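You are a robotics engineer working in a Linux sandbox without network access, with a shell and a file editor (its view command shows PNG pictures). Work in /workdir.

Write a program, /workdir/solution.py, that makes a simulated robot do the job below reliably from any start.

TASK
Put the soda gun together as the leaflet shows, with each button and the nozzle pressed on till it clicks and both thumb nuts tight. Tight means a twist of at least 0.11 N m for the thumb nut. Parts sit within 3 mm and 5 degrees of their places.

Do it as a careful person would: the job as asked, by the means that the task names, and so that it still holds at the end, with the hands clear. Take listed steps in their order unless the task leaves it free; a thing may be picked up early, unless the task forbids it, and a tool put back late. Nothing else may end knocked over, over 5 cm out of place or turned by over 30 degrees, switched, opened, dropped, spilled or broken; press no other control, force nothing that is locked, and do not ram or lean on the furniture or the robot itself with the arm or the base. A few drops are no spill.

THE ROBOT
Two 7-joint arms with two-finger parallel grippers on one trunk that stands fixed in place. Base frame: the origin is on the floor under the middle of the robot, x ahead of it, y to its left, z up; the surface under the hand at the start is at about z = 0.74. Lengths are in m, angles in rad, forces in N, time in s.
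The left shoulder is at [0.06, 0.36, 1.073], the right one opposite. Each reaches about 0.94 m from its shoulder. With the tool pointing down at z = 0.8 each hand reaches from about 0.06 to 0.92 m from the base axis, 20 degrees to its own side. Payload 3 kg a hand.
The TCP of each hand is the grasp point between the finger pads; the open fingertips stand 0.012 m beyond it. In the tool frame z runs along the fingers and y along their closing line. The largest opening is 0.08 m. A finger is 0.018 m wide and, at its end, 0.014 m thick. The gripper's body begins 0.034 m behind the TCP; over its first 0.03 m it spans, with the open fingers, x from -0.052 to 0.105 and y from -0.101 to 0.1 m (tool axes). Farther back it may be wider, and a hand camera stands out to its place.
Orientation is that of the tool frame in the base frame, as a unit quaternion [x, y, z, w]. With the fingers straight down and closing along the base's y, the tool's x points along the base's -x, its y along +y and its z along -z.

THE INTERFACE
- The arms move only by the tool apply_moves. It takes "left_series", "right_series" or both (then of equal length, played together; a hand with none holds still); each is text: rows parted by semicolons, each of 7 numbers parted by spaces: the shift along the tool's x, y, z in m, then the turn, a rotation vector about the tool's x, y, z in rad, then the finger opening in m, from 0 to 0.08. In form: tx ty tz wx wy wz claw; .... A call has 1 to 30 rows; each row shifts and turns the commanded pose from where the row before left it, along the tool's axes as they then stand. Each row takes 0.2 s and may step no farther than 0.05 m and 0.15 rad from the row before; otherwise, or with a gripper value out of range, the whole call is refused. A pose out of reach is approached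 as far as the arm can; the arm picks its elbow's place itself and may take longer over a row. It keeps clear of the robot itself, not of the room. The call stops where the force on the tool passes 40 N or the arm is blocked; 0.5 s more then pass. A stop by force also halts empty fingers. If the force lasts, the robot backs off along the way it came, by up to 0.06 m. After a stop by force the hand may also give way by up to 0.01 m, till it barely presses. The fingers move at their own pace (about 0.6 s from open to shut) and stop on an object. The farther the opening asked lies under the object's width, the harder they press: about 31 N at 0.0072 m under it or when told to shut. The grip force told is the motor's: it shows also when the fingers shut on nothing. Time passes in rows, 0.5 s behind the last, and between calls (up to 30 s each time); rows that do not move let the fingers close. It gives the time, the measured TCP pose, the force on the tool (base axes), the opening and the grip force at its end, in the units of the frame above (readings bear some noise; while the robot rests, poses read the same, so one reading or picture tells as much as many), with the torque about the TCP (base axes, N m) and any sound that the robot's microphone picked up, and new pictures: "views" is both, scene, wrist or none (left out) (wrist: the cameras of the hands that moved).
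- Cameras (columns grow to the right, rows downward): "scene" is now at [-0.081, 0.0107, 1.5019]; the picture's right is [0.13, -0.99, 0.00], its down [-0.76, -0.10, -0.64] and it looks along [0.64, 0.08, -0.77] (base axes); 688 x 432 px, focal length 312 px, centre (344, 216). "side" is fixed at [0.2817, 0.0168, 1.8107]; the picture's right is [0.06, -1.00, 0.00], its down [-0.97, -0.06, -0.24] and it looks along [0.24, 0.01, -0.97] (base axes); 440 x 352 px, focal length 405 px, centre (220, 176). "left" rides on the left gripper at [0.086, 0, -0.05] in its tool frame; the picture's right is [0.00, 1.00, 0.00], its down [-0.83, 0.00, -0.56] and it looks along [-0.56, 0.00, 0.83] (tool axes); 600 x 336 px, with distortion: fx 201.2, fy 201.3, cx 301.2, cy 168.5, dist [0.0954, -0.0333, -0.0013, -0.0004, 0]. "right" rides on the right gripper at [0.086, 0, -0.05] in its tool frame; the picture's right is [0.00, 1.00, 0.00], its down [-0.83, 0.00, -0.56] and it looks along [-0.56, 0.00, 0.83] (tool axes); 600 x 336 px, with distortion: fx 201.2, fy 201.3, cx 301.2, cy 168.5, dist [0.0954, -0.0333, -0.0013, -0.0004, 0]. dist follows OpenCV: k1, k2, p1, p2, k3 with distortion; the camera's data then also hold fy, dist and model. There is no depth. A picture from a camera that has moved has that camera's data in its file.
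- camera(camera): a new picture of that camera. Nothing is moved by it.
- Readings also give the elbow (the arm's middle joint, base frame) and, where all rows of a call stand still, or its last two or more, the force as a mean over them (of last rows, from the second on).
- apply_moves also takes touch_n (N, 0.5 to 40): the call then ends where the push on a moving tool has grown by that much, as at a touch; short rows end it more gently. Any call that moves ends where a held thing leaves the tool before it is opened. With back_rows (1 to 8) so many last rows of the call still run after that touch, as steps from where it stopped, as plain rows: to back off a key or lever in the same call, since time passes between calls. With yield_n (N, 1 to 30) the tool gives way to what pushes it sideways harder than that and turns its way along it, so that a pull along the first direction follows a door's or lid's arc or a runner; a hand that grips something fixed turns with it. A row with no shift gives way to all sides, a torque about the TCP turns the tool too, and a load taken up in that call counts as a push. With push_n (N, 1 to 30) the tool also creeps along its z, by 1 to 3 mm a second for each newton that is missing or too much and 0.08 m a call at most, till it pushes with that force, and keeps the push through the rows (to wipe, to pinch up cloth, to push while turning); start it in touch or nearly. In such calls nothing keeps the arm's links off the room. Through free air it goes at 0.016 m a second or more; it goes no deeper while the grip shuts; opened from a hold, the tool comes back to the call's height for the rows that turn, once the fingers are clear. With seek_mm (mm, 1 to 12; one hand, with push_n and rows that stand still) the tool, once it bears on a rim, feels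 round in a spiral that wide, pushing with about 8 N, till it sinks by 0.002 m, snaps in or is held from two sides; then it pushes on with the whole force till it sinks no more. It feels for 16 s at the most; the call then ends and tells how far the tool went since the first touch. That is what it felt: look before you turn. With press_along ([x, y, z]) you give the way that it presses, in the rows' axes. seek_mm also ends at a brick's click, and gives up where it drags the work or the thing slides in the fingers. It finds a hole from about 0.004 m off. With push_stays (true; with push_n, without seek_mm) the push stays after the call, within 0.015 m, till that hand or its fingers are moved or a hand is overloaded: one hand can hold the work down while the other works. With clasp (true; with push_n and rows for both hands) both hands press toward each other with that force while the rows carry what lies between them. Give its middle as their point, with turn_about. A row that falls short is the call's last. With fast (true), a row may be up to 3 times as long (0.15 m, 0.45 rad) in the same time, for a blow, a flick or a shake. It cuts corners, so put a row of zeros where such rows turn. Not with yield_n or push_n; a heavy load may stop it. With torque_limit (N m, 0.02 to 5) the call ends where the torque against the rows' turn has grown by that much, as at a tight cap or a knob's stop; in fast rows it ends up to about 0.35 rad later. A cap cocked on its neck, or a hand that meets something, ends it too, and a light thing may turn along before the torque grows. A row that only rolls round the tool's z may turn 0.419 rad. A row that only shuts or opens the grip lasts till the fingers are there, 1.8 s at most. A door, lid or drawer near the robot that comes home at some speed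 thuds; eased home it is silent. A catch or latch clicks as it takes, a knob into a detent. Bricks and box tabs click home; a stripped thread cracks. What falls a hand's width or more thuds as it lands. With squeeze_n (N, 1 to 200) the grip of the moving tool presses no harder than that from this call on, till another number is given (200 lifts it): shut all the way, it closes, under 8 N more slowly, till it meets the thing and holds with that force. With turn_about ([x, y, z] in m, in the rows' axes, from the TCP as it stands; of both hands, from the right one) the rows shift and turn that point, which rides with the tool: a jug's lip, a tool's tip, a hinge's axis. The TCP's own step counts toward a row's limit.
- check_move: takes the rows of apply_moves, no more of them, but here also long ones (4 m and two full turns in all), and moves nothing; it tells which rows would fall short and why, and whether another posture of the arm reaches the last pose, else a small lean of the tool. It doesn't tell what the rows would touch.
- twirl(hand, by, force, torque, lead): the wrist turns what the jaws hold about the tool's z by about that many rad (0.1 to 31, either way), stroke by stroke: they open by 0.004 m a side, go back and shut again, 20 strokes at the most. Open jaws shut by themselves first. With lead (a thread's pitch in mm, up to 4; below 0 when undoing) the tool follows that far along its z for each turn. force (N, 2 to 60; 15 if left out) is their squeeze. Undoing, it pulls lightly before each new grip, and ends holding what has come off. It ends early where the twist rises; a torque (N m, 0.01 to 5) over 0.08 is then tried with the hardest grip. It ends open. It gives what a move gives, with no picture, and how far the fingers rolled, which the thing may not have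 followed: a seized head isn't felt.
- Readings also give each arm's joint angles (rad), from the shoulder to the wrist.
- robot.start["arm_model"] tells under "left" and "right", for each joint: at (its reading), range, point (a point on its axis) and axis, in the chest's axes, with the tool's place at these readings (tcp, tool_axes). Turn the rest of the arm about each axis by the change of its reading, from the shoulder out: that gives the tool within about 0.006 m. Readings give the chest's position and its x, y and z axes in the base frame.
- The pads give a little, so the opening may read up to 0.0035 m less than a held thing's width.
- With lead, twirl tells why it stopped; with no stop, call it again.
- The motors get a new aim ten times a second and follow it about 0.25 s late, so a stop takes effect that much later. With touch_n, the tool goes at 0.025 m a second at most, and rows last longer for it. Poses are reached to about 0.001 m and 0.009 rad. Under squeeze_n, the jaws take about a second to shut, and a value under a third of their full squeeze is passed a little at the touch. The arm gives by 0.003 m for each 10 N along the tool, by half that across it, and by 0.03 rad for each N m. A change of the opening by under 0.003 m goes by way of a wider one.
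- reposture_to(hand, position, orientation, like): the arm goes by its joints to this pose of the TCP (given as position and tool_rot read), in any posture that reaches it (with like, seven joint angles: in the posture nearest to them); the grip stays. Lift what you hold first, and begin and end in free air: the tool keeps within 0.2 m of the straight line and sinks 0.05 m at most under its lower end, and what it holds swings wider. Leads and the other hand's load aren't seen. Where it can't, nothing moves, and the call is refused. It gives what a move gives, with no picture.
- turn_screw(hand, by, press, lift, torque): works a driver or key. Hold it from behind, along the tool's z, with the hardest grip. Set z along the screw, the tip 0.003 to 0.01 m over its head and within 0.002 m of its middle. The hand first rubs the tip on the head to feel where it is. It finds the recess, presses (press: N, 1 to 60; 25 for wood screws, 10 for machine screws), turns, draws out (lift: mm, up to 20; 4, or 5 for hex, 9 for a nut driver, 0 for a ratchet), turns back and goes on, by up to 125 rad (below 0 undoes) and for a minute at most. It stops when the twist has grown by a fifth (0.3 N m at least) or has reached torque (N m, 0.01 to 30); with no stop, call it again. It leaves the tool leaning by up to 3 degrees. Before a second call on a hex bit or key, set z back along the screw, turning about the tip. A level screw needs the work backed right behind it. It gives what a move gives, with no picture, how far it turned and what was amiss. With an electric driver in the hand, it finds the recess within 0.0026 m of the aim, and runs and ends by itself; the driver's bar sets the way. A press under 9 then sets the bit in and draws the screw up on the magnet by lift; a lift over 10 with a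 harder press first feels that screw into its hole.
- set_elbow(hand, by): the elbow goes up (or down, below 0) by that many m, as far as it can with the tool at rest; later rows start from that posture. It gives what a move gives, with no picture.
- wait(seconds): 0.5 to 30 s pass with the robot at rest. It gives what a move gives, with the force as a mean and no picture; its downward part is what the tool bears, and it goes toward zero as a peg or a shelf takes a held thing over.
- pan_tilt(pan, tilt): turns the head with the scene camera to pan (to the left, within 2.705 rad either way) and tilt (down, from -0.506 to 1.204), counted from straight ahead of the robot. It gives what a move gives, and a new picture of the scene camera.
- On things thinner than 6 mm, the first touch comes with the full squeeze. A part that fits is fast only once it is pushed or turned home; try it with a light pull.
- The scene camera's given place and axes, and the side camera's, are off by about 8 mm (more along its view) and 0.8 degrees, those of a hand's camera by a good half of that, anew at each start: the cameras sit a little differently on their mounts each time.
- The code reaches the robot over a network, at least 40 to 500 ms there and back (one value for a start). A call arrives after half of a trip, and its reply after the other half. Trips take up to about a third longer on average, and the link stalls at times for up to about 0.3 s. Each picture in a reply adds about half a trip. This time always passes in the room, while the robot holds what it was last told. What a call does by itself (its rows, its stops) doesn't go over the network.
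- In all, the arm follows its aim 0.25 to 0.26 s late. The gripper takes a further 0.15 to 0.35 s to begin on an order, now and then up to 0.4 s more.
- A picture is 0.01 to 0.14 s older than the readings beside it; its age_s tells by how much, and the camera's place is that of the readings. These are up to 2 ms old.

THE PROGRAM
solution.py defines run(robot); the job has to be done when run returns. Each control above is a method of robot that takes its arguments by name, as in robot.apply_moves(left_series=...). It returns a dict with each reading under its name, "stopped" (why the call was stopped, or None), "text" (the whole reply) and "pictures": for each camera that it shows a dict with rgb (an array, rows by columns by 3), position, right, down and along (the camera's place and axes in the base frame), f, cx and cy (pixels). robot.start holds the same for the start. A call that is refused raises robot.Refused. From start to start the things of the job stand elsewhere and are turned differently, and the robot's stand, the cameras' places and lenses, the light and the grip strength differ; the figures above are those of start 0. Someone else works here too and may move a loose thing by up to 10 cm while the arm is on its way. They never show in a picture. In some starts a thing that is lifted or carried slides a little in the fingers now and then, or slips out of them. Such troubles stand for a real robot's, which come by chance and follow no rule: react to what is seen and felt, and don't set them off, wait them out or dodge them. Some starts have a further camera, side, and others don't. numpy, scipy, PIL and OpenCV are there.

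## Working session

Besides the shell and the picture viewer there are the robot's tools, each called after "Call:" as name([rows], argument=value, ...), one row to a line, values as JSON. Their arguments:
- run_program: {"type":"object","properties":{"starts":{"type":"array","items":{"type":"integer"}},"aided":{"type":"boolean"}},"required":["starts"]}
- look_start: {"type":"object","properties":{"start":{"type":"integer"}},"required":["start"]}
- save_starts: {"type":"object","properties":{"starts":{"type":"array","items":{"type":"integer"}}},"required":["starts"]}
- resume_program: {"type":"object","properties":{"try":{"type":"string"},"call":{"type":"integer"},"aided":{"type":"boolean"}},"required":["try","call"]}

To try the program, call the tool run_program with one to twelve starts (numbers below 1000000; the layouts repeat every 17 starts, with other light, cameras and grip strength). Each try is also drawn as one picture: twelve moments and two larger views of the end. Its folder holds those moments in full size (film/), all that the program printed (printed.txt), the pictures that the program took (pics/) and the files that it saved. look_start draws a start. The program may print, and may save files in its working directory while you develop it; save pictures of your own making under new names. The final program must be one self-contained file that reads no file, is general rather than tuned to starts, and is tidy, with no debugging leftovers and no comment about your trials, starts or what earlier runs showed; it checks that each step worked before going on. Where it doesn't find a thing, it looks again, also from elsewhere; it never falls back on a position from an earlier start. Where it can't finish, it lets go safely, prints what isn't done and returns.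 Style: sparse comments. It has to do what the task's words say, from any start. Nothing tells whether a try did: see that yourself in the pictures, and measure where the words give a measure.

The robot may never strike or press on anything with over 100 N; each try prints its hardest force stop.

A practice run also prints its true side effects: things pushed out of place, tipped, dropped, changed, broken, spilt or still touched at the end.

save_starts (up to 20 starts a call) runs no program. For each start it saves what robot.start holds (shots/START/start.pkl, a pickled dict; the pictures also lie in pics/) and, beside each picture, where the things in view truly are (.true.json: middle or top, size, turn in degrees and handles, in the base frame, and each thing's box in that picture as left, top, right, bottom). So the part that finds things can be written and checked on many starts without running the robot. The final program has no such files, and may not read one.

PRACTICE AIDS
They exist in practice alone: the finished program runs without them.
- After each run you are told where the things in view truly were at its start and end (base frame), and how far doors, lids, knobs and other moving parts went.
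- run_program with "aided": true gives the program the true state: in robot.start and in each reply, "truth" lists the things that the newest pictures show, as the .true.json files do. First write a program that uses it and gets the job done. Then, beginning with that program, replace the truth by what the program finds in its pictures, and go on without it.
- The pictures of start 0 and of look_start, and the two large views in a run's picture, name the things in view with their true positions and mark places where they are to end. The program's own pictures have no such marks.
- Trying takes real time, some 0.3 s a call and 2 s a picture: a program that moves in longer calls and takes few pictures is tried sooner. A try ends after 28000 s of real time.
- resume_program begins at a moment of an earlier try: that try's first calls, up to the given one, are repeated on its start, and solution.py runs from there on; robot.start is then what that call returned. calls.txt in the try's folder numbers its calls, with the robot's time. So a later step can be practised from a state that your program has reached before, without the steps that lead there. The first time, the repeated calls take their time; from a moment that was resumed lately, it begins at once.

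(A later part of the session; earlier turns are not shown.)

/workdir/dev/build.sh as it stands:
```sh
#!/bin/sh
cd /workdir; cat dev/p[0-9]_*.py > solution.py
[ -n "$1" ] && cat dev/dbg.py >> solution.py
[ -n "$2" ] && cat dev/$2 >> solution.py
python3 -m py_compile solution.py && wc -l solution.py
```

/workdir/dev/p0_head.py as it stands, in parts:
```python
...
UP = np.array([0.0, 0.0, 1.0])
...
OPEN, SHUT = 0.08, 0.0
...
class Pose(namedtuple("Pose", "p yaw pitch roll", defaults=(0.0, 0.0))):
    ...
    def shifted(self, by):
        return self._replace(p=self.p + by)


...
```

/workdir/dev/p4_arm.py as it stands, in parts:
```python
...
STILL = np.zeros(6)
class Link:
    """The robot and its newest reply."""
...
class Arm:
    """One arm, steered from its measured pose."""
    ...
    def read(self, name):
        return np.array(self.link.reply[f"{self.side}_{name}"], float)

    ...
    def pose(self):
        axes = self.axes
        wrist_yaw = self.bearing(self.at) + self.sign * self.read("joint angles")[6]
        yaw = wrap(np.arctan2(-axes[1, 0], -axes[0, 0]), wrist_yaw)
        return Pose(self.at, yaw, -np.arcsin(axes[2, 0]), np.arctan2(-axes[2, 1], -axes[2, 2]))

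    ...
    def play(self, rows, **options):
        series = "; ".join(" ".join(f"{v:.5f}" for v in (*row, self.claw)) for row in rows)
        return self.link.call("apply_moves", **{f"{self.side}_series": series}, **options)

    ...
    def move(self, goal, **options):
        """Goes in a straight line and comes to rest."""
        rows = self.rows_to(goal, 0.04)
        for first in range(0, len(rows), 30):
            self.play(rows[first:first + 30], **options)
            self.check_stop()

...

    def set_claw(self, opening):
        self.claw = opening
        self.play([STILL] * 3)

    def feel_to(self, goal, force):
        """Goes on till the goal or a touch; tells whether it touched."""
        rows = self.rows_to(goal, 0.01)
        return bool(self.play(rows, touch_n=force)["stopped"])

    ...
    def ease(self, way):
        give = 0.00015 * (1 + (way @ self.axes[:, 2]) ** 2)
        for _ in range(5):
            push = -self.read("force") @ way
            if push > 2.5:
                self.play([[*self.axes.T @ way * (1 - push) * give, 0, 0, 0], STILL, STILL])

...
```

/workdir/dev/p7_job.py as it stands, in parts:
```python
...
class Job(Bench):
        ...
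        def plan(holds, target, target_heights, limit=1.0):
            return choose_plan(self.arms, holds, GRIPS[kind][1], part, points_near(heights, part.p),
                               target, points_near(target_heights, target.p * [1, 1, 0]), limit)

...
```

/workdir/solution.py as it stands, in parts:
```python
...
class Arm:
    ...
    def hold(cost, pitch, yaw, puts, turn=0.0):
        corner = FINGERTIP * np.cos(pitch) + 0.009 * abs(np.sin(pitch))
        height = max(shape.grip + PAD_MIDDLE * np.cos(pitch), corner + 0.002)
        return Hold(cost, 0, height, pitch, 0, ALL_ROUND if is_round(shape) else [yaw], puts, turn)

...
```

```bash
cd /workdir; cat dev/p7_job.py; cat dev/dbg.py
```

```text
# ---------------------------------------------------------------- the job

class Job(Bench):
    def __init__(self, robot):
        super().__init__(robot)
        self.held = None

    def plan_for(self, name, shifted):
        """A plan that seats the part, rights it, or shifts it to a handier place; and whether it seats it."""
        kind, part, heights = kind_of(name), self.loose[name], self.heights(name)

        def plan(holds, target, target_heights, limit=1.0):
            return choose_plan(self.arms, holds, GRIPS[kind][1], part, points_near(heights, part.p),
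                               target, points_near(target_heights, target.p * [1, 1, 0]), limit)

        if part.shape.tilt:
            best = plan(holds_when_tipped(part.shape, True), self.free_spot(name, STANCES[kind][0]), heights)
            shifts = holds_when_tipped(part.shape, False)
        else:
            beside_gun = np.where(heights_of([self.gun, *self.fitted.values()]) > 0, 0, heights)
            best = plan(holds_for(kind, True), seat_of(self.gun, name), beside_gun)
            shifts = holds_for(kind, False)
        limit = 1.0 if best is None else 0.0 if shifted else best.cost - (0.6 if part.shape.tilt else 0.3)
        shift = plan(shifts, self.free_spot(name, part.shape), heights, limit)
        return shift or best, not shift and not part.shape.tilt

    def fetch(self, name):
        """Takes the part in such a way that it can go straight to its seat."""
        doubted = shifted = False
        for _ in range(12):
            if name not in self.loose:
                self.search(name)
            before = self.loose[name]
            plan, seating = self.plan_for(name, shifted)
            arm = plan.arm if plan else self.arms[int(before.p[1] > 0)]
            arm.claw = GRIPS[kind_of(name)][1]
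            if not self.sight(name, arm, plan.take.yaw if plan else 0.0):
                continue
            part = self.loose[name]
            turn = 0.0 if is_round(part.shape) else wrap(part.yaw - before.yaw)
            turn = wrap(2 * turn) / 2 if name == "plate" else turn
            if part.shape is not before.shape or gap(part.p, before.p) > 0.004 or abs(turn) > 0.15:
                continue
            if not plan:
                raise Trouble("no hand can get at it")
            plan = plan._replace(take=hand_on(part, plan.hold, plan.take.yaw + turn))
            if not self.approach(name, plan) and not doubted:
                doubted = True
                continue
            self.grasp(name, plan)
            if seating:
                return plan
            self.set_down(plan.put, plan.target)
            shifted = True
        raise Trouble("it can't be fetched")

    def approach(self, name, plan):
        """Brings the open hand just over the part; tells whether the part is still there."""
        self.travel(plan.arm, plan.take.shifted(UP * 0.08))
        plan.arm.go(plan.take.shifted(UP * 0.03), 0.001, touch_n=8)
        return still_there(plan.arm.look(), self.loose[name], name, self.things(name))

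    def grasp(self, name, plan):
        width, opening = GRIPS[kind_of(name)]
        plan.arm.go(plan.take, 0.001, touch_n=8)
        plan.arm.set_claw(SHUT)
        self.held = name, plan
        if abs(plan.arm.width - width) > (0.005 if self.loose[name].shape.tilt else 0.0025):
            self.let_go(opening)
            raise Trouble("the fingers did not close on it as they should")
        del self.loose[name]

    def bring_over(self, pose):
        arm = self.held[1].arm
        self.travel(arm, pose)
        if arm.width < 0.008:
            raise Trouble("it has slipped out")

    def let_go(self, opening):
        arm = self.held[1].arm
        arm.set_claw(opening)
        self.held = None
        arm.move(arm.pose.shifted(UP * 0.04))

    def set_down(self, pose, spot):
        name, plan = self.held
        self.bring_over(pose.shifted(UP * 0.025))
        plan.arm.feel_to(pose.shifted(-UP * 0.015), 4)
        plan.arm.ease(-UP)
        self.loose[name] = spot
        self.disturbed.add(name)
        self.let_go(GRIPS[kind_of(name)][1])

    def unload(self):
        """Puts down what a failed step has left in the hand."""
        if self.held:
            name, plan = self.held
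            plan.arm.set_claw(SHUT)
            if plan.arm.width > 0.008:
                spot = self.free_spot(name, plan.target.shape)
                poses = [hand_on(spot, plan.hold, yaw, plan.hold.turn) for yaw in ALL_ROUND]
                around = points_near(self.heights(name), spot.p)
                self.set_down(best_pose(plan.arm, poses, around, GRIPS[kind_of(name)][1])[1] or poses[0], spot)
            self.held = None

    def click_on(self, plan, way, depth, forces):
        """From that far before the seat, presses the held part on till it clicks."""
        before = plan.put.shifted(-way * depth)
        plan.arm.go(before.shifted(-way * 0.007), 0.001, touch_n=8)
        plan.arm.go(before, 0.0007, touch_n=8)
        if not any(plan.arm.press(way, force, 4) for force in forces):
            plan.arm.move(before.shifted(-way * 0.007))
            raise Trouble("it did not click")

    def mount_button(self, plan):
        self.bring_over(plan.put.shifted(UP * 0.03))
        self.click_on(plan, -UP, 0.0115, (20, 26, 26))
        self.let_go(0.022)

    def mount_plate(self, plan):
        arm, seat = plan.arm, plan.target
        self.bring_over(plan.put.shifted(UP * 0.05))
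        view = arm.look()
        plate = Thing(PLATE, seat.p + arm.at - plan.put.p, seat.yaw + wrap(arm.pose.yaw - plan.put.yaw))
        if fit([view], plate, "plate", (6, 4, 3, 2, 1.5), lifted=True) < 0.5:
            raise Trouble("it has slipped in the fingers")
        put = Pose(seat.world(plate.local(arm.at)), arm.pose.yaw + seat.yaw - plate.yaw, plan.hold.pitch)
        arm.go(put.shifted(UP * 0.022), 0.0006, touch_n=6)
        arm.feel_to(put.shifted(-UP * 0.002), 5)
        if arm.at[2] > put.p[2] + 0.0015:
            arm.press(-UP, 10, 3)
        arm.ease(-UP)
        if arm.at[2] > put.p[2] + 0.002:
            raise Trouble("it does not go down over the buttons")
        self.let_go(0.072)

    def mount_nut(self, plan):
        arm = plan.arm
        self.bring_over(plan.put.shifted(UP * 0.03))
        arm.go(plan.put.shifted(UP * 0.011), 0.0006, touch_n=6)
        arm.press(-UP, 8, 3)
        if arm.at[2] > plan.put.p[2] + 0.0065:
            raise Trouble("it does not go onto the stud")
        rolled = 0.0
        for _ in range(8):
            reply = arm.link.call("twirl", hand=arm.side, by=15, force=15, torque=0.14, lead=0.8)
            rolled += reply["fingers rolled"]
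            if "torque asked for" in str(reply["stopped"]) and reply["fingers rolled"] < 1 and rolled > 25:
                self.let_go(GRIPS["nut"][1])
                return
        for _ in range(2):
            if arm.link.call("twirl", hand=arm.side, by=-31, force=15, lead=-0.8)["stopped"]:
                break
        raise Trouble("it does not turn down tight")

    def mount_nozzle(self, plan):
        way = -heading(self.gun.yaw)
        self.bring_over(plan.put.shifted(UP * 0.06 - way * 0.025))
        self.click_on(plan, way, 0.018, (26, 30, 30))
        self.let_go(GRIPS["nozzle"][1])

    def assemble(self):
        self.learn()
        for name in ORDER:
            for _ in range(6):
                try:
                    self.unload()
                    getattr(self, "mount_" + kind_of(name))(self.fetch(name))
                    self.fitted[name] = seat_of(self.gun, name)
                    break
                except Trouble as trouble:
                    print(f"{name}: {trouble}")
                    self.disturbed.add(name)
            else:
                raise Trouble(f"the {name} can't be fitted")

    def retire(self):
        self.unload()
        for arm in self.arms:
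            self.park(arm)


def run(robot):
    job = Job(robot)
    for step in (job.assemble, job.retire, job.retire):
        try:
            step()
        except Trouble as trouble:
            print(f"Stopped: {trouble}")
    left = [name for name in ORDER if name not in job.fitted]
    print("Not done: " + ", ".join(left) if left else "The soda gun is assembled.")


# ======== development only
import pickle, time, traceback
_LOG = open('log.txt', 'w'); _VIEWS = []; _T = {}
def _log(*a): print(*a, file=_LOG, flush=True)
def _r(v, k=1000): return (np.asarray(v, float) * k).round(1).tolist()
_call = Link.call
def _logged(self, name, **a):
    r = _call(self, name, **a)
    self.n = getattr(self, 'n', 0) + 1
    side = a.get('hand') or ('left' if 'left_series' in a else 'right')
    ex = {k: v for k, v in a.items() if 'series' not in k and k not in ('hand', 'position', 'orientation', 'like', 'press_along')}
    ser = a.get(side + '_series', '')
    more = {k: r[k] for k in r if k in ('heard', 'fingers rolled', 'strokes') or 'first touch' in k}
    _log(f"#{self.n} t{r['time']:.0f} {side[0]} {name[:5]} {ser.count(';') + 1} {ex or ''} p{_r(np.array(r[side + '_position']) - UP * TABLE)} F{_r(r[side + '_force'], 1)} w{r[side + '_gripper_width'] * 1000:.1f} j{r[side + '_joint angles'][2]:.1f} e{r[side + '_elbow'][1]:.2f} {more or ''} {(r['stopped'] or '').split('; the commanded')[0][-70:]}")
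    if 'truth' in r and r.get('pictures'):
        for t in r['truth']:
            if any(k in t['name'] for k in ('button', 'nut', 'nozzle')):
                key = (t['name'], *np.round(t['centre'], 3), t['tilt'])
                if not any(k[0] == key[0] and np.abs(np.subtract(k[1:4], key[1:4])).max() < .0015 and abs(k[4] - key[4]) < 2 for k in _T):
                    _T[key] = 1; _log('   truth', t['name'], t['centre'], 'tilt', t['tilt'], 'yaw', t['yaw'])
    return r
Link.call = _logged
_look = Arm.look
def _looked(self):
    v = _look(self)
    _VIEWS.append(dict(n=self.link.n, side=self.side, pic=self.link.reply['pictures'][self.side], width=self.width, truth=self.link.reply.get('truth')))
    return v
Arm.look = _looked
def _wrap(cls, name, show=lambda self, a, r: ''):
    f = getattr(cls, name)
    def g(self, *a):
        _log('>>', name, *[x for x in a if isinstance(x, str)])
        try:
            r = f(self, *a)
        except Trouble as e:
            _log('!!', name, e); raise
        s = show(self, a, r)
        if s: _log('<<', name, s)
        return r
    setattr(cls, name, g)
_pl = lambda p: p and f"cost {p.cost:.2f} {p.arm.side} {tuple(round(float(x), 4) for x in (*p.hold[1:5], p.hold.turn))} take {_r(p.take.p - UP * TABLE)} {p.take.yaw:.2f} put {_r(p.put.p - UP * TABLE)} {p.put.yaw:.2f}"
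_th = lambda t: f"{_r(t.p - UP * TABLE)} yaw {np.degrees(wrap(t.yaw)):.0f} tilt {np.degrees(t.shape.tilt):.0f}"
_wrap(Job, 'learn', lambda s, a, r: f"gun {_r(s.gun.p)} {np.degrees(s.gun.yaw):.2f} mounts {[_r(x.mount) for x in s.arms]}" + str({n: _r(p.p[:2]) for n, p in s.loose.items()}))
_wrap(Job, 'plan_for', lambda s, a, r: f"{a[0]} {_pl(r[0])} direct {r[1]}")
_wrap(Job, 'sight', lambda s, a, r: f"{r} {_th(s.loose[a[0]]) if r else ''}")
_wrap(Job, 'search', lambda s, a, r: _th(s.loose[a[0]]))
_wrap(Job, 'approach', lambda s, a, r: f'{a[0]} {r}')
for _n in dir(Job):
    if _n.startswith('mount_') or _n in ('grasp', 'set_down'): _wrap(Job, _n)
_fit = fit
def fit(views, thing, *a, **k):
    p0, y0 = thing.p.copy(), thing.yaw
    r = _fit(views, thing, *a, **k)
    if k and k.get('lifted') and len(views) == 1: _log('   fit', a[0], f'{r:.2f}', _r(thing.p - p0), f'{np.degrees(thing.yaw - y0):.2f}')
    return r
_init = Job.__init__
def _inited(self, robot):
    _init(self, robot); _T2.append(self)
_T2 = []
Job.__init__ = _inited
_run = run
def run(robot):
    try:
        _run(robot)
    finally:
        j = _T2[0]
        pickle.dump(dict(views=_VIEWS, gun=j.gun and (j.gun.p, j.gun.yaw), mounts={a.side: a.mount for a in j.arms}, clutter=j.clutter.astype(np.float16)), open('views.pkl', 'wb'))
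        if j.gun: print('gun', _r(j.gun.p[:2]), round(np.degrees(j.gun.yaw), 2), 'cpu', round(time.process_time()))
```

```bash
cd /workdir; ls runs | tail -12; grep -n -B8 -A8 'force on' runs/018*26/log.txt | cut -c1-220 | head -60; grep -n -E '^!!' runs/018*/log.txt | cut -c1-200
```

```text
016_start20
016_start22
016_start27
016_start29
016_start31
017_start17
018_start19
018_start20
018_start25
018_start26
018_start29
018_start30
142-#104 t218 l apply 2 {'touch_n': 8} p[784.3, -39.6, 22.2] F[0.2, 0.6, 0.2] w31.8 j0.1 e0.22  
143-#105 t220 l apply 3  p[785.4, -39.6, 24.2] F[0.1, 0.4, 1.1] w14.2 j0.1 e0.22  e tool passed its limit at 40 N (the readings are from after the stop)
144->> set_down
145-#106 t221 l apply 4  p[785.0, -40.8, 140.5] F[-0.1, -0.4, 0.2] w14.2 j0.0 e0.23  
146-#107 t223 l apply 7  p[748.9, -18.1, 140.4] F[0.3, 0.2, -0.2] w14.2 j-0.2 e0.20  
147-#108 t227 l repos 1  p[748.6, -19.4, 140.2] F[-0.1, 0.2, 0.0] w14.2 j0.0 e0.21  
148-#109 t230 l apply 11  p[557.8, 0.0, 139.2] F[0.2, 0.9, -0.3] w14.2 j0.0 e0.20  
149-#110 t232 l apply 4  p[559.3, -2.4, 47.4] F[0.2, 0.2, 0.0] w14.2 j0.0 e0.19  
150:#111 t233 l apply 6 {'touch_n': 4} p[559.5, -2.3, 24.4] F[0.3, -0.7, 0.8] w14.2 j0.0 e0.18  w 4 (left hand): the force on the tool changed by as much as was asked
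151-#112 t235 l apply 3  p[559.5, -2.3, 24.4] F[0.1, -0.6, 0.7] w31.9 j0.0 e0.18  
152-#113 t236 l apply 3  p[559.9, -0.8, 64.1] F[-0.3, 0.0, 0.0] w31.9 j0.0 e0.19  
153->> plan_for blue
154-<< plan_for blue cost 0.11 right (0.0, 0.0165, 0.0, 0.0, 0.0) take [558.0, 0.0, 16.5] 7.15 put [746.2, -156.6, 84.0] 7.07 direct True
155->> sight blue
156-#114 t238 l apply 3  p[559.7, -1.8, 141.0] F[0.0, 0.1, -0.3] w31.9 j0.0 e0.20  
157-#115 t239 l apply 2  p[555.1, 3.3, 170.3] F[-0.2, 0.2, 0.0] w31.9 j0.0 e0.21  
158-#116 t242 l repos 1  p[399.0, 390.2, 410.7] F[0.3, 0.0, 0.6] w31.9 j-0.0 e0.35  
--
299-#215 t416 r apply 14  p[734.3, -131.3, 137.4] F[-0.2, 0.2, -0.5] w57.9 j0.2 e-0.30  
300-#216 t417 r apply 2  p[732.7, -129.8, 129.2] F[-0.1, -0.4, -0.7] w57.9 j0.2 e-0.30  
301-#217 t418 r apply 1 {'views': 'wrist'} p[733.2, -129.7, 129.5] F[-0.6, 0.0, -1.5] w57.9 j0.2 e-0.30  
302-   truth button plate [0.733, -0.129, 0.861] tilt 0 yaw -90.0
303-   fit plate 0.79 [0.3, 0.6, 0.5] 0.08
304-#218 t420 r apply 2 {'touch_n': 6} p[732.7, -130.2, 102.3] F[0.1, 0.2, -0.5] w57.9 j0.2 e-0.30  
305-#219 t421 r apply 2 {'touch_n': 6} p[732.9, -129.3, 100.8] F[0.1, 0.3, -1.0] w57.9 j0.2 e-0.30  
306-#220 t422 r apply 2 {'touch_n': 6} p[732.7, -130.2, 101.6] F[-0.3, 0.6, -1.0] w57.9 j0.2 e-0.30  
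307:#221 t424 r apply 4 {'touch_n': 5} p[732.5, -130.7, 79.4] F[0.4, -0.1, -0.4] w57.9 j0.2 e-0.30   4 (right hand): the force on the tool changed by as much as was asked
308-#222 t425 r apply 3  p[732.5, -130.7, 79.5] F[-0.2, -0.8, 0.9] w71.7 j0.2 e-0.30  
309-#223 t427 r apply 3  p[731.9, -130.4, 118.1] F[-0.3, -0.4, 0.7] w71.7 j0.2 e-0.30  
310->> plan_for front nut
311-<< plan_for front nut cost 0.05 right (0.0, 0.0195, 0.0, 0.0, 0.0) take [626.3, -136.4, 19.5] 0.03 put [733.3, -75.6, 94.5] 6.98 direct True
312->> sight front nut
313-#224 t428 r apply 2  p[732.9, -130.3, 139.3] F[-0.3, 0.4, 0.8] w37.6 j0.2 e-0.31  
314-#225 t432 r repos 1  p[732.0, -130.1, 139.4] F[0.2, -0.6, -0.4] w37.6 j-0.0 e-0.27  
315-#226 t434 r apply 5  p[737.0, -92.7, 137.4] F[0.1, -0.1, -0.4] w37.6 j0.1 e-0.28  
runs/018_start20/log.txt:79:!! mount_button the left arm was stopped: stopped in row 9 (left hand): the held thing left the tool; the commanded pose is now the measured one
runs/018_start20/log.txt:334:!! mount_plate the left arm was stopped: stopped in row 10 (left hand): the held thing left the tool; the commanded pose is now the measured one
runs/018_start20/log.txt:384:!! mount_plate the left arm was stopped: stopped in row 5 (left hand): the held thing left the tool; the commanded pose is now the measured one
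runs/018_start25/log.txt:280:!! mount_plate the right arm was stopped: stopped (right hand): the held thing left the tool; the commanded pose is now the measured one
runs/018_start29/log.txt:269:!! mount_plate the right arm was stopped: stopped in row 5 (right hand): the held thing left the tool; the commanded pose is now the measured one
runs/018_start30/log.txt:478:!! mount_nut the right arm was stopped: stopped in row 7 (right hand): the held thing left the tool; the commanded pose is now the measured one
```

```bash
cd /workdir; sed -n 120,143p runs/018_start26/log.txt | cut -c1-260; cat runs/018_start26/printed.txt; ls runs/018_start26; grep -n 'squeeze' -r dev/e*.py | head
```

```text
<< plan_for blue cost 0.72 left (0.0, 0.0213, -0.4, 0.2, 0.0) take [784.7, -40.6, 21.3] 1.33 put [559.3, -1.7, 21.3] 4.89 direct False
>> sight blue
#89 t183 r apply 2  p[745.6, -130.1, 138.4] F[-0.5, 0.2, 0.0] w21.7 j0.1 e-0.28  
#90 t184 r apply 2  p[730.1, -134.7, 169.3] F[-0.5, -0.6, 0.3] w21.7 j0.1 e-0.29  
#91 t187 r repos 1  p[399.8, -389.3, 408.9] F[-0.2, -0.3, 0.6] w21.7 j-0.0 e-0.35  
#92 t191 l repos 1  p[399.5, 390.6, 409.4] F[0.8, -0.4, -0.1] w80.0 j-0.0 e0.35  
#93 t196 l apply 25  p[714.1, -138.4, 136.8] F[-0.8, 0.0, -0.2] w31.8 j0.3 e0.17  
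#94 t197 l apply 1 {'views': 'wrist'} p[714.2, -138.2, 137.0] F[-0.8, 0.4, -0.8] w31.8 j0.3 e0.17  
   truth green button [0.746, -0.13, 0.816] tilt 0 yaw -43.0
#95 t199 l apply 4  p[685.0, -116.1, 140.3] F[0.6, -0.8, 0.3] w31.8 j0.4 e0.20  
#96 t204 l repos 1  p[685.3, -116.5, 139.8] F[-1.0, 0.7, 0.6] w31.8 j-0.0 e0.17  
#97 t207 l apply 10  p[747.4, 71.5, 140.7] F[0.6, 0.0, 0.2] w31.8 j0.0 e0.26  
#98 t208 l apply 1 {'views': 'wrist'} p[747.3, 71.1, 140.7] F[0.5, 0.1, -0.5] w31.8 j0.0 e0.26  
<< sight True [785.3, -42.1, -0.0] yaw 14 tilt 0
>> approach blue
#99 t211 l apply 10  p[784.6, -40.3, 139.1] F[-1.4, 0.4, 0.3] w31.8 j0.0 e0.23  
#100 t212 l apply 2  p[785.3, -40.1, 101.4] F[-0.8, -1.2, -0.6] w31.8 j0.0 e0.22  
#101 t214 l apply 3 {'touch_n': 8} p[783.8, -41.0, 50.3] F[-0.2, -0.2, 0.2] w31.8 j0.1 e0.22  
#102 t216 l apply 2 {'touch_n': 8} p[783.5, -39.9, 50.5] F[0.1, -0.2, -0.6] w31.8 j0.1 e0.22  
#103 t216 l apply 1 {'views': 'wrist'} p[783.5, -39.9, 50.4] F[-0.9, -0.1, -0.2] w31.8 j0.1 e0.22  
<< approach blue True
>> grasp blue
#104 t218 l apply 2 {'touch_n': 8} p[784.3, -39.6, 22.2] F[0.2, 0.6, 0.2] w31.8 j0.1 e0.22  
#105 t220 l apply 3  p[785.4, -39.6, 24.2] F[0.1, 0.4, 1.1] w14.2 j0.1 e0.22  e tool passed its limit at 40 N (the readings are from after the stop)
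The soda gun is assembled.
gun [733.2, -130.6] 89.94 cpu 27
calls.txt
film
film.png
log.txt
pics
printed.txt
solution.py
views.pkl
```

```bash
cd /workdir; cat > dev/e12.py <<'EOF'

def run(robot):
    link = Link(robot); arm = Arm(link, "left"); arm.claw = SHUT
    def show(tag): print(tag, (arm.read("position")*1000).round(1), arm.read("force"), arm.width, arm.read("gripper_force"), link.reply["stopped"], link.reply["time"])
    show("start")
    arm.play([STILL] * 3, squeeze_n=7); show("shut7")
    arm.play([STILL] * 3); show("wait")
    arm.move(arm.pose.shifted(UP * 0.02)); show("up")
    arm.play([STILL] * 3, squeeze_n=200); show("200")
    arm.play([STILL] * 3, squeeze_n=7); show("7")
    arm.feel_to(arm.pose.shifted(-UP * 0.035), 4); show("down")
    arm.ease(-UP)
    arm.claw = 0.032
    arm.play([STILL] * 3); show("open")
    arm.move(arm.pose.shifted(UP * 0.04)); show("up")
    r = arm.play([STILL], views="wrist")
    print([ (t['name'], t['centre'], t['tilt']) for t in r['truth'] if 'blue' in t['name']])
EOF
sh dev/build.sh "" e12.py; sed -n 100,108p runs/018_start26/calls.txt | cut -c1-200
```

```text
1140 solution.py
100 211.7 s apply_moves
101 214.5 s apply_moves
102 215.5 s apply_moves
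103 216.3 s apply_moves
104 218.4 s apply_moves
105 219.6 s apply_moves
106 221.0 s apply_moves
107 223.0 s apply_moves
108 227.2 s reposture_to
```

Call:
resume_program(try="018_start26", call=104, aided=true)

```text
start 26: the program ran to its end; ended at 232 s after 9 calls; force stops 0; side effects: none; picture: runs/019_start26/film.png
truly, at the start (base frame, m): button plate middle [0.439, -0.29, 0.744], turned -123.0 degrees; red button middle [0.596, -0.006, 0.748], turned 113.0 degrees; green button middle [0.588, -0.091, 0.748], turned -98.0 degrees; blue button middle [0.785, -0.042, 0.748], turned 135.0 degrees; yellow button middle [0.616, 0.041, 0.748], turned 130.0 degrees; white button middle [0.663, -0.18, 0.748], turned -124.0 degrees; orange button middle [0.445, -0.049, 0.748], turned -73.0 degrees; thumb nut middle [0.707, -0.376, 0.75], turned -97.0 degrees; thumb nut middle [0.626, -0.136, 0.75], turned -159.0 degrees; nozzle middle [0.683, 0.111, 0.765], turned 177.0 degrees; nozzle rest middle [0.684, 0.102, 0.747], turned -85.0 degrees; yellow dasher middle [0.623, 0.343, 0.776], turned 90.0 degrees; dust cap middle [0.708, 0.355, 0.75], turned 90.0 degrees; leaflet middle [0.966, -0.045, 0.873], turned -91.0 degrees; dust cap middle [0.768, 0.355, 0.75], turned 90.0 degrees; red dasher middle [0.623, 0.401, 0.776], turned 90.0 degrees
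truly, at the end (base frame, m): button plate middle [0.439, -0.29, 0.744], turned -123.0 degrees; red button middle [0.746, -0.104, 0.816], turned 120.0 degrees; green button middle [0.746, -0.13, 0.816], turned -43.0 degrees; blue button middle [0.788, -0.043, 0.748], turned 138.0 degrees; yellow button middle [0.616, 0.041, 0.748], turned 130.0 degrees; white button middle [0.663, -0.18, 0.748], turned -124.0 degrees; orange button middle [0.445, -0.049, 0.748], turned -73.0 degrees; thumb nut middle [0.707, -0.376, 0.75], turned -97.0 degrees; thumb nut middle [0.626, -0.136, 0.75], turned -159.0 degrees; nozzle middle [0.683, 0.111, 0.765], turned 177.0 degrees; leaflet middle [0.966, -0.045, 0.873], turned -91.0 degrees; nozzle rest middle [0.684, 0.102, 0.747], turned -85.0 degrees; dust cap middle [0.768, 0.355, 0.75], turned 90.0 degrees; dust cap middle [0.708, 0.355, 0.75], turned 90.0 degrees; yellow dasher middle [0.623, 0.343, 0.776], turned 90.0 degrees
start [784.3 -39.8 762.4] [ 0.6 -0.7 -0.4] 0.0318 0.1 None 218.4
shut7 [784.6 -40.1 762.8] [ 0.6 -1.   1.7] 0.0151 4.8 None 221.4
wait [784.5 -40.  762.8] [0.5 0.2 2. ] 0.0151 5.3 None 222.6
up [784.2 -38.9 782.9] [ 0.4  0.6 -1.3] 0.0151 5.7 None 223.8
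200 [784.2 -39.  782.9] [-0.8  0.   0.5] 0.0144 36.3 None 225.0
7 [784.2 -39.  782.9] [ 1.   0.3 -0.6] 0.0146 9.6 None 226.2
down [784.6 -39.1 766.6] [ 0.1 -0.6  0.6] 0.0146 8.5 stopped in row 3 (left hand): the force on the tool changed by as much as was asked; the commanded pose now lies on the row's line, as far along as the tool got 227.9
open [784.7 -39.1 766.5] [-0.8 -0.3  0.2] 0.0325 0.1 None 229.6
up [784.8 -38.5 806.3] [ 0.8 -0.8 -1.1] 0.0325 0.2 None 230.8
[('blue button', [0.788, -0.043, 0.748], 0)]
```

```bash
cd /workdir; python3 - <<'EOF'
import re
p='dev/p4_arm.py'; s=open(p).read()
s=s.replace('''    def set_claw(self, opening):
        self.claw = opening
        self.play([STILL] * 3)
''','''    def set_claw(self, opening, **options):
        self.claw = opening
        self.play([STILL] * 3, **options)
''')
open(p,'w').write(s)
p='dev/p7_job.py'; s=open(p).read()
s=s.replace('''        plan.arm.set_claw(SHUT)
        self.held = name, plan
''','''        # Fingers that lean sideways would wedge the part against the table if they squeezed hard.
        plan.arm.set_claw(SHUT, squeeze_n=7 if plan.hold.roll else 200)
        self.held = name, plan
''')
s=s.replace('''                doubted = True
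                continue
''','''                doubted = True
                self.disturbed.add(name)
                continue
''')
open(p,'w').write(s)
EOF
sh dev/build.sh dbg; diff solution.py dev/good1.py | head -30; grep -n 'squeeze_n' solution.py
```

```text
1195 solution.py
617c617
<     def set_claw(self, opening, **options):
---
>     def set_claw(self, opening):
619c619
<         self.play([STILL] * 3, **options)
---
>         self.play([STILL] * 3)
981d980
<                 self.disturbed.add(name)
999,1000c998
<         # Fingers that lean sideways would wedge the part against the table if they squeezed hard.
<         plan.arm.set_claw(SHUT, squeeze_n=7 if plan.hold.roll else 200)
---
>         plan.arm.set_claw(SHUT)
1126,1195d1123
< 
< 
< # ======== development only
< import pickle, time, traceback
< _LOG = open('log.txt', 'w'); _VIEWS = []; _T = {}
< def _log(*a): print(*a, file=_LOG, flush=True)
< def _r(v, k=1000): return (np.asarray(v, float) * k).round(1).tolist()
< _call = Link.call
< def _logged(self, name, **a):
<     r = _call(self, name, **a)
<     self.n = getattr(self, 'n', 0) + 1
<     side = a.get('hand') or ('left' if 'left_series' in a else 'right')
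<     ex = {k: v for k, v in a.items() if 'series' not in k and k not in ('hand', 'position', 'orientation', 'like', 'press_along')}
<     ser = a.get(side + '_series', '')
1000:        plan.arm.set_claw(SHUT, squeeze_n=7 if plan.hold.roll else 200)
```

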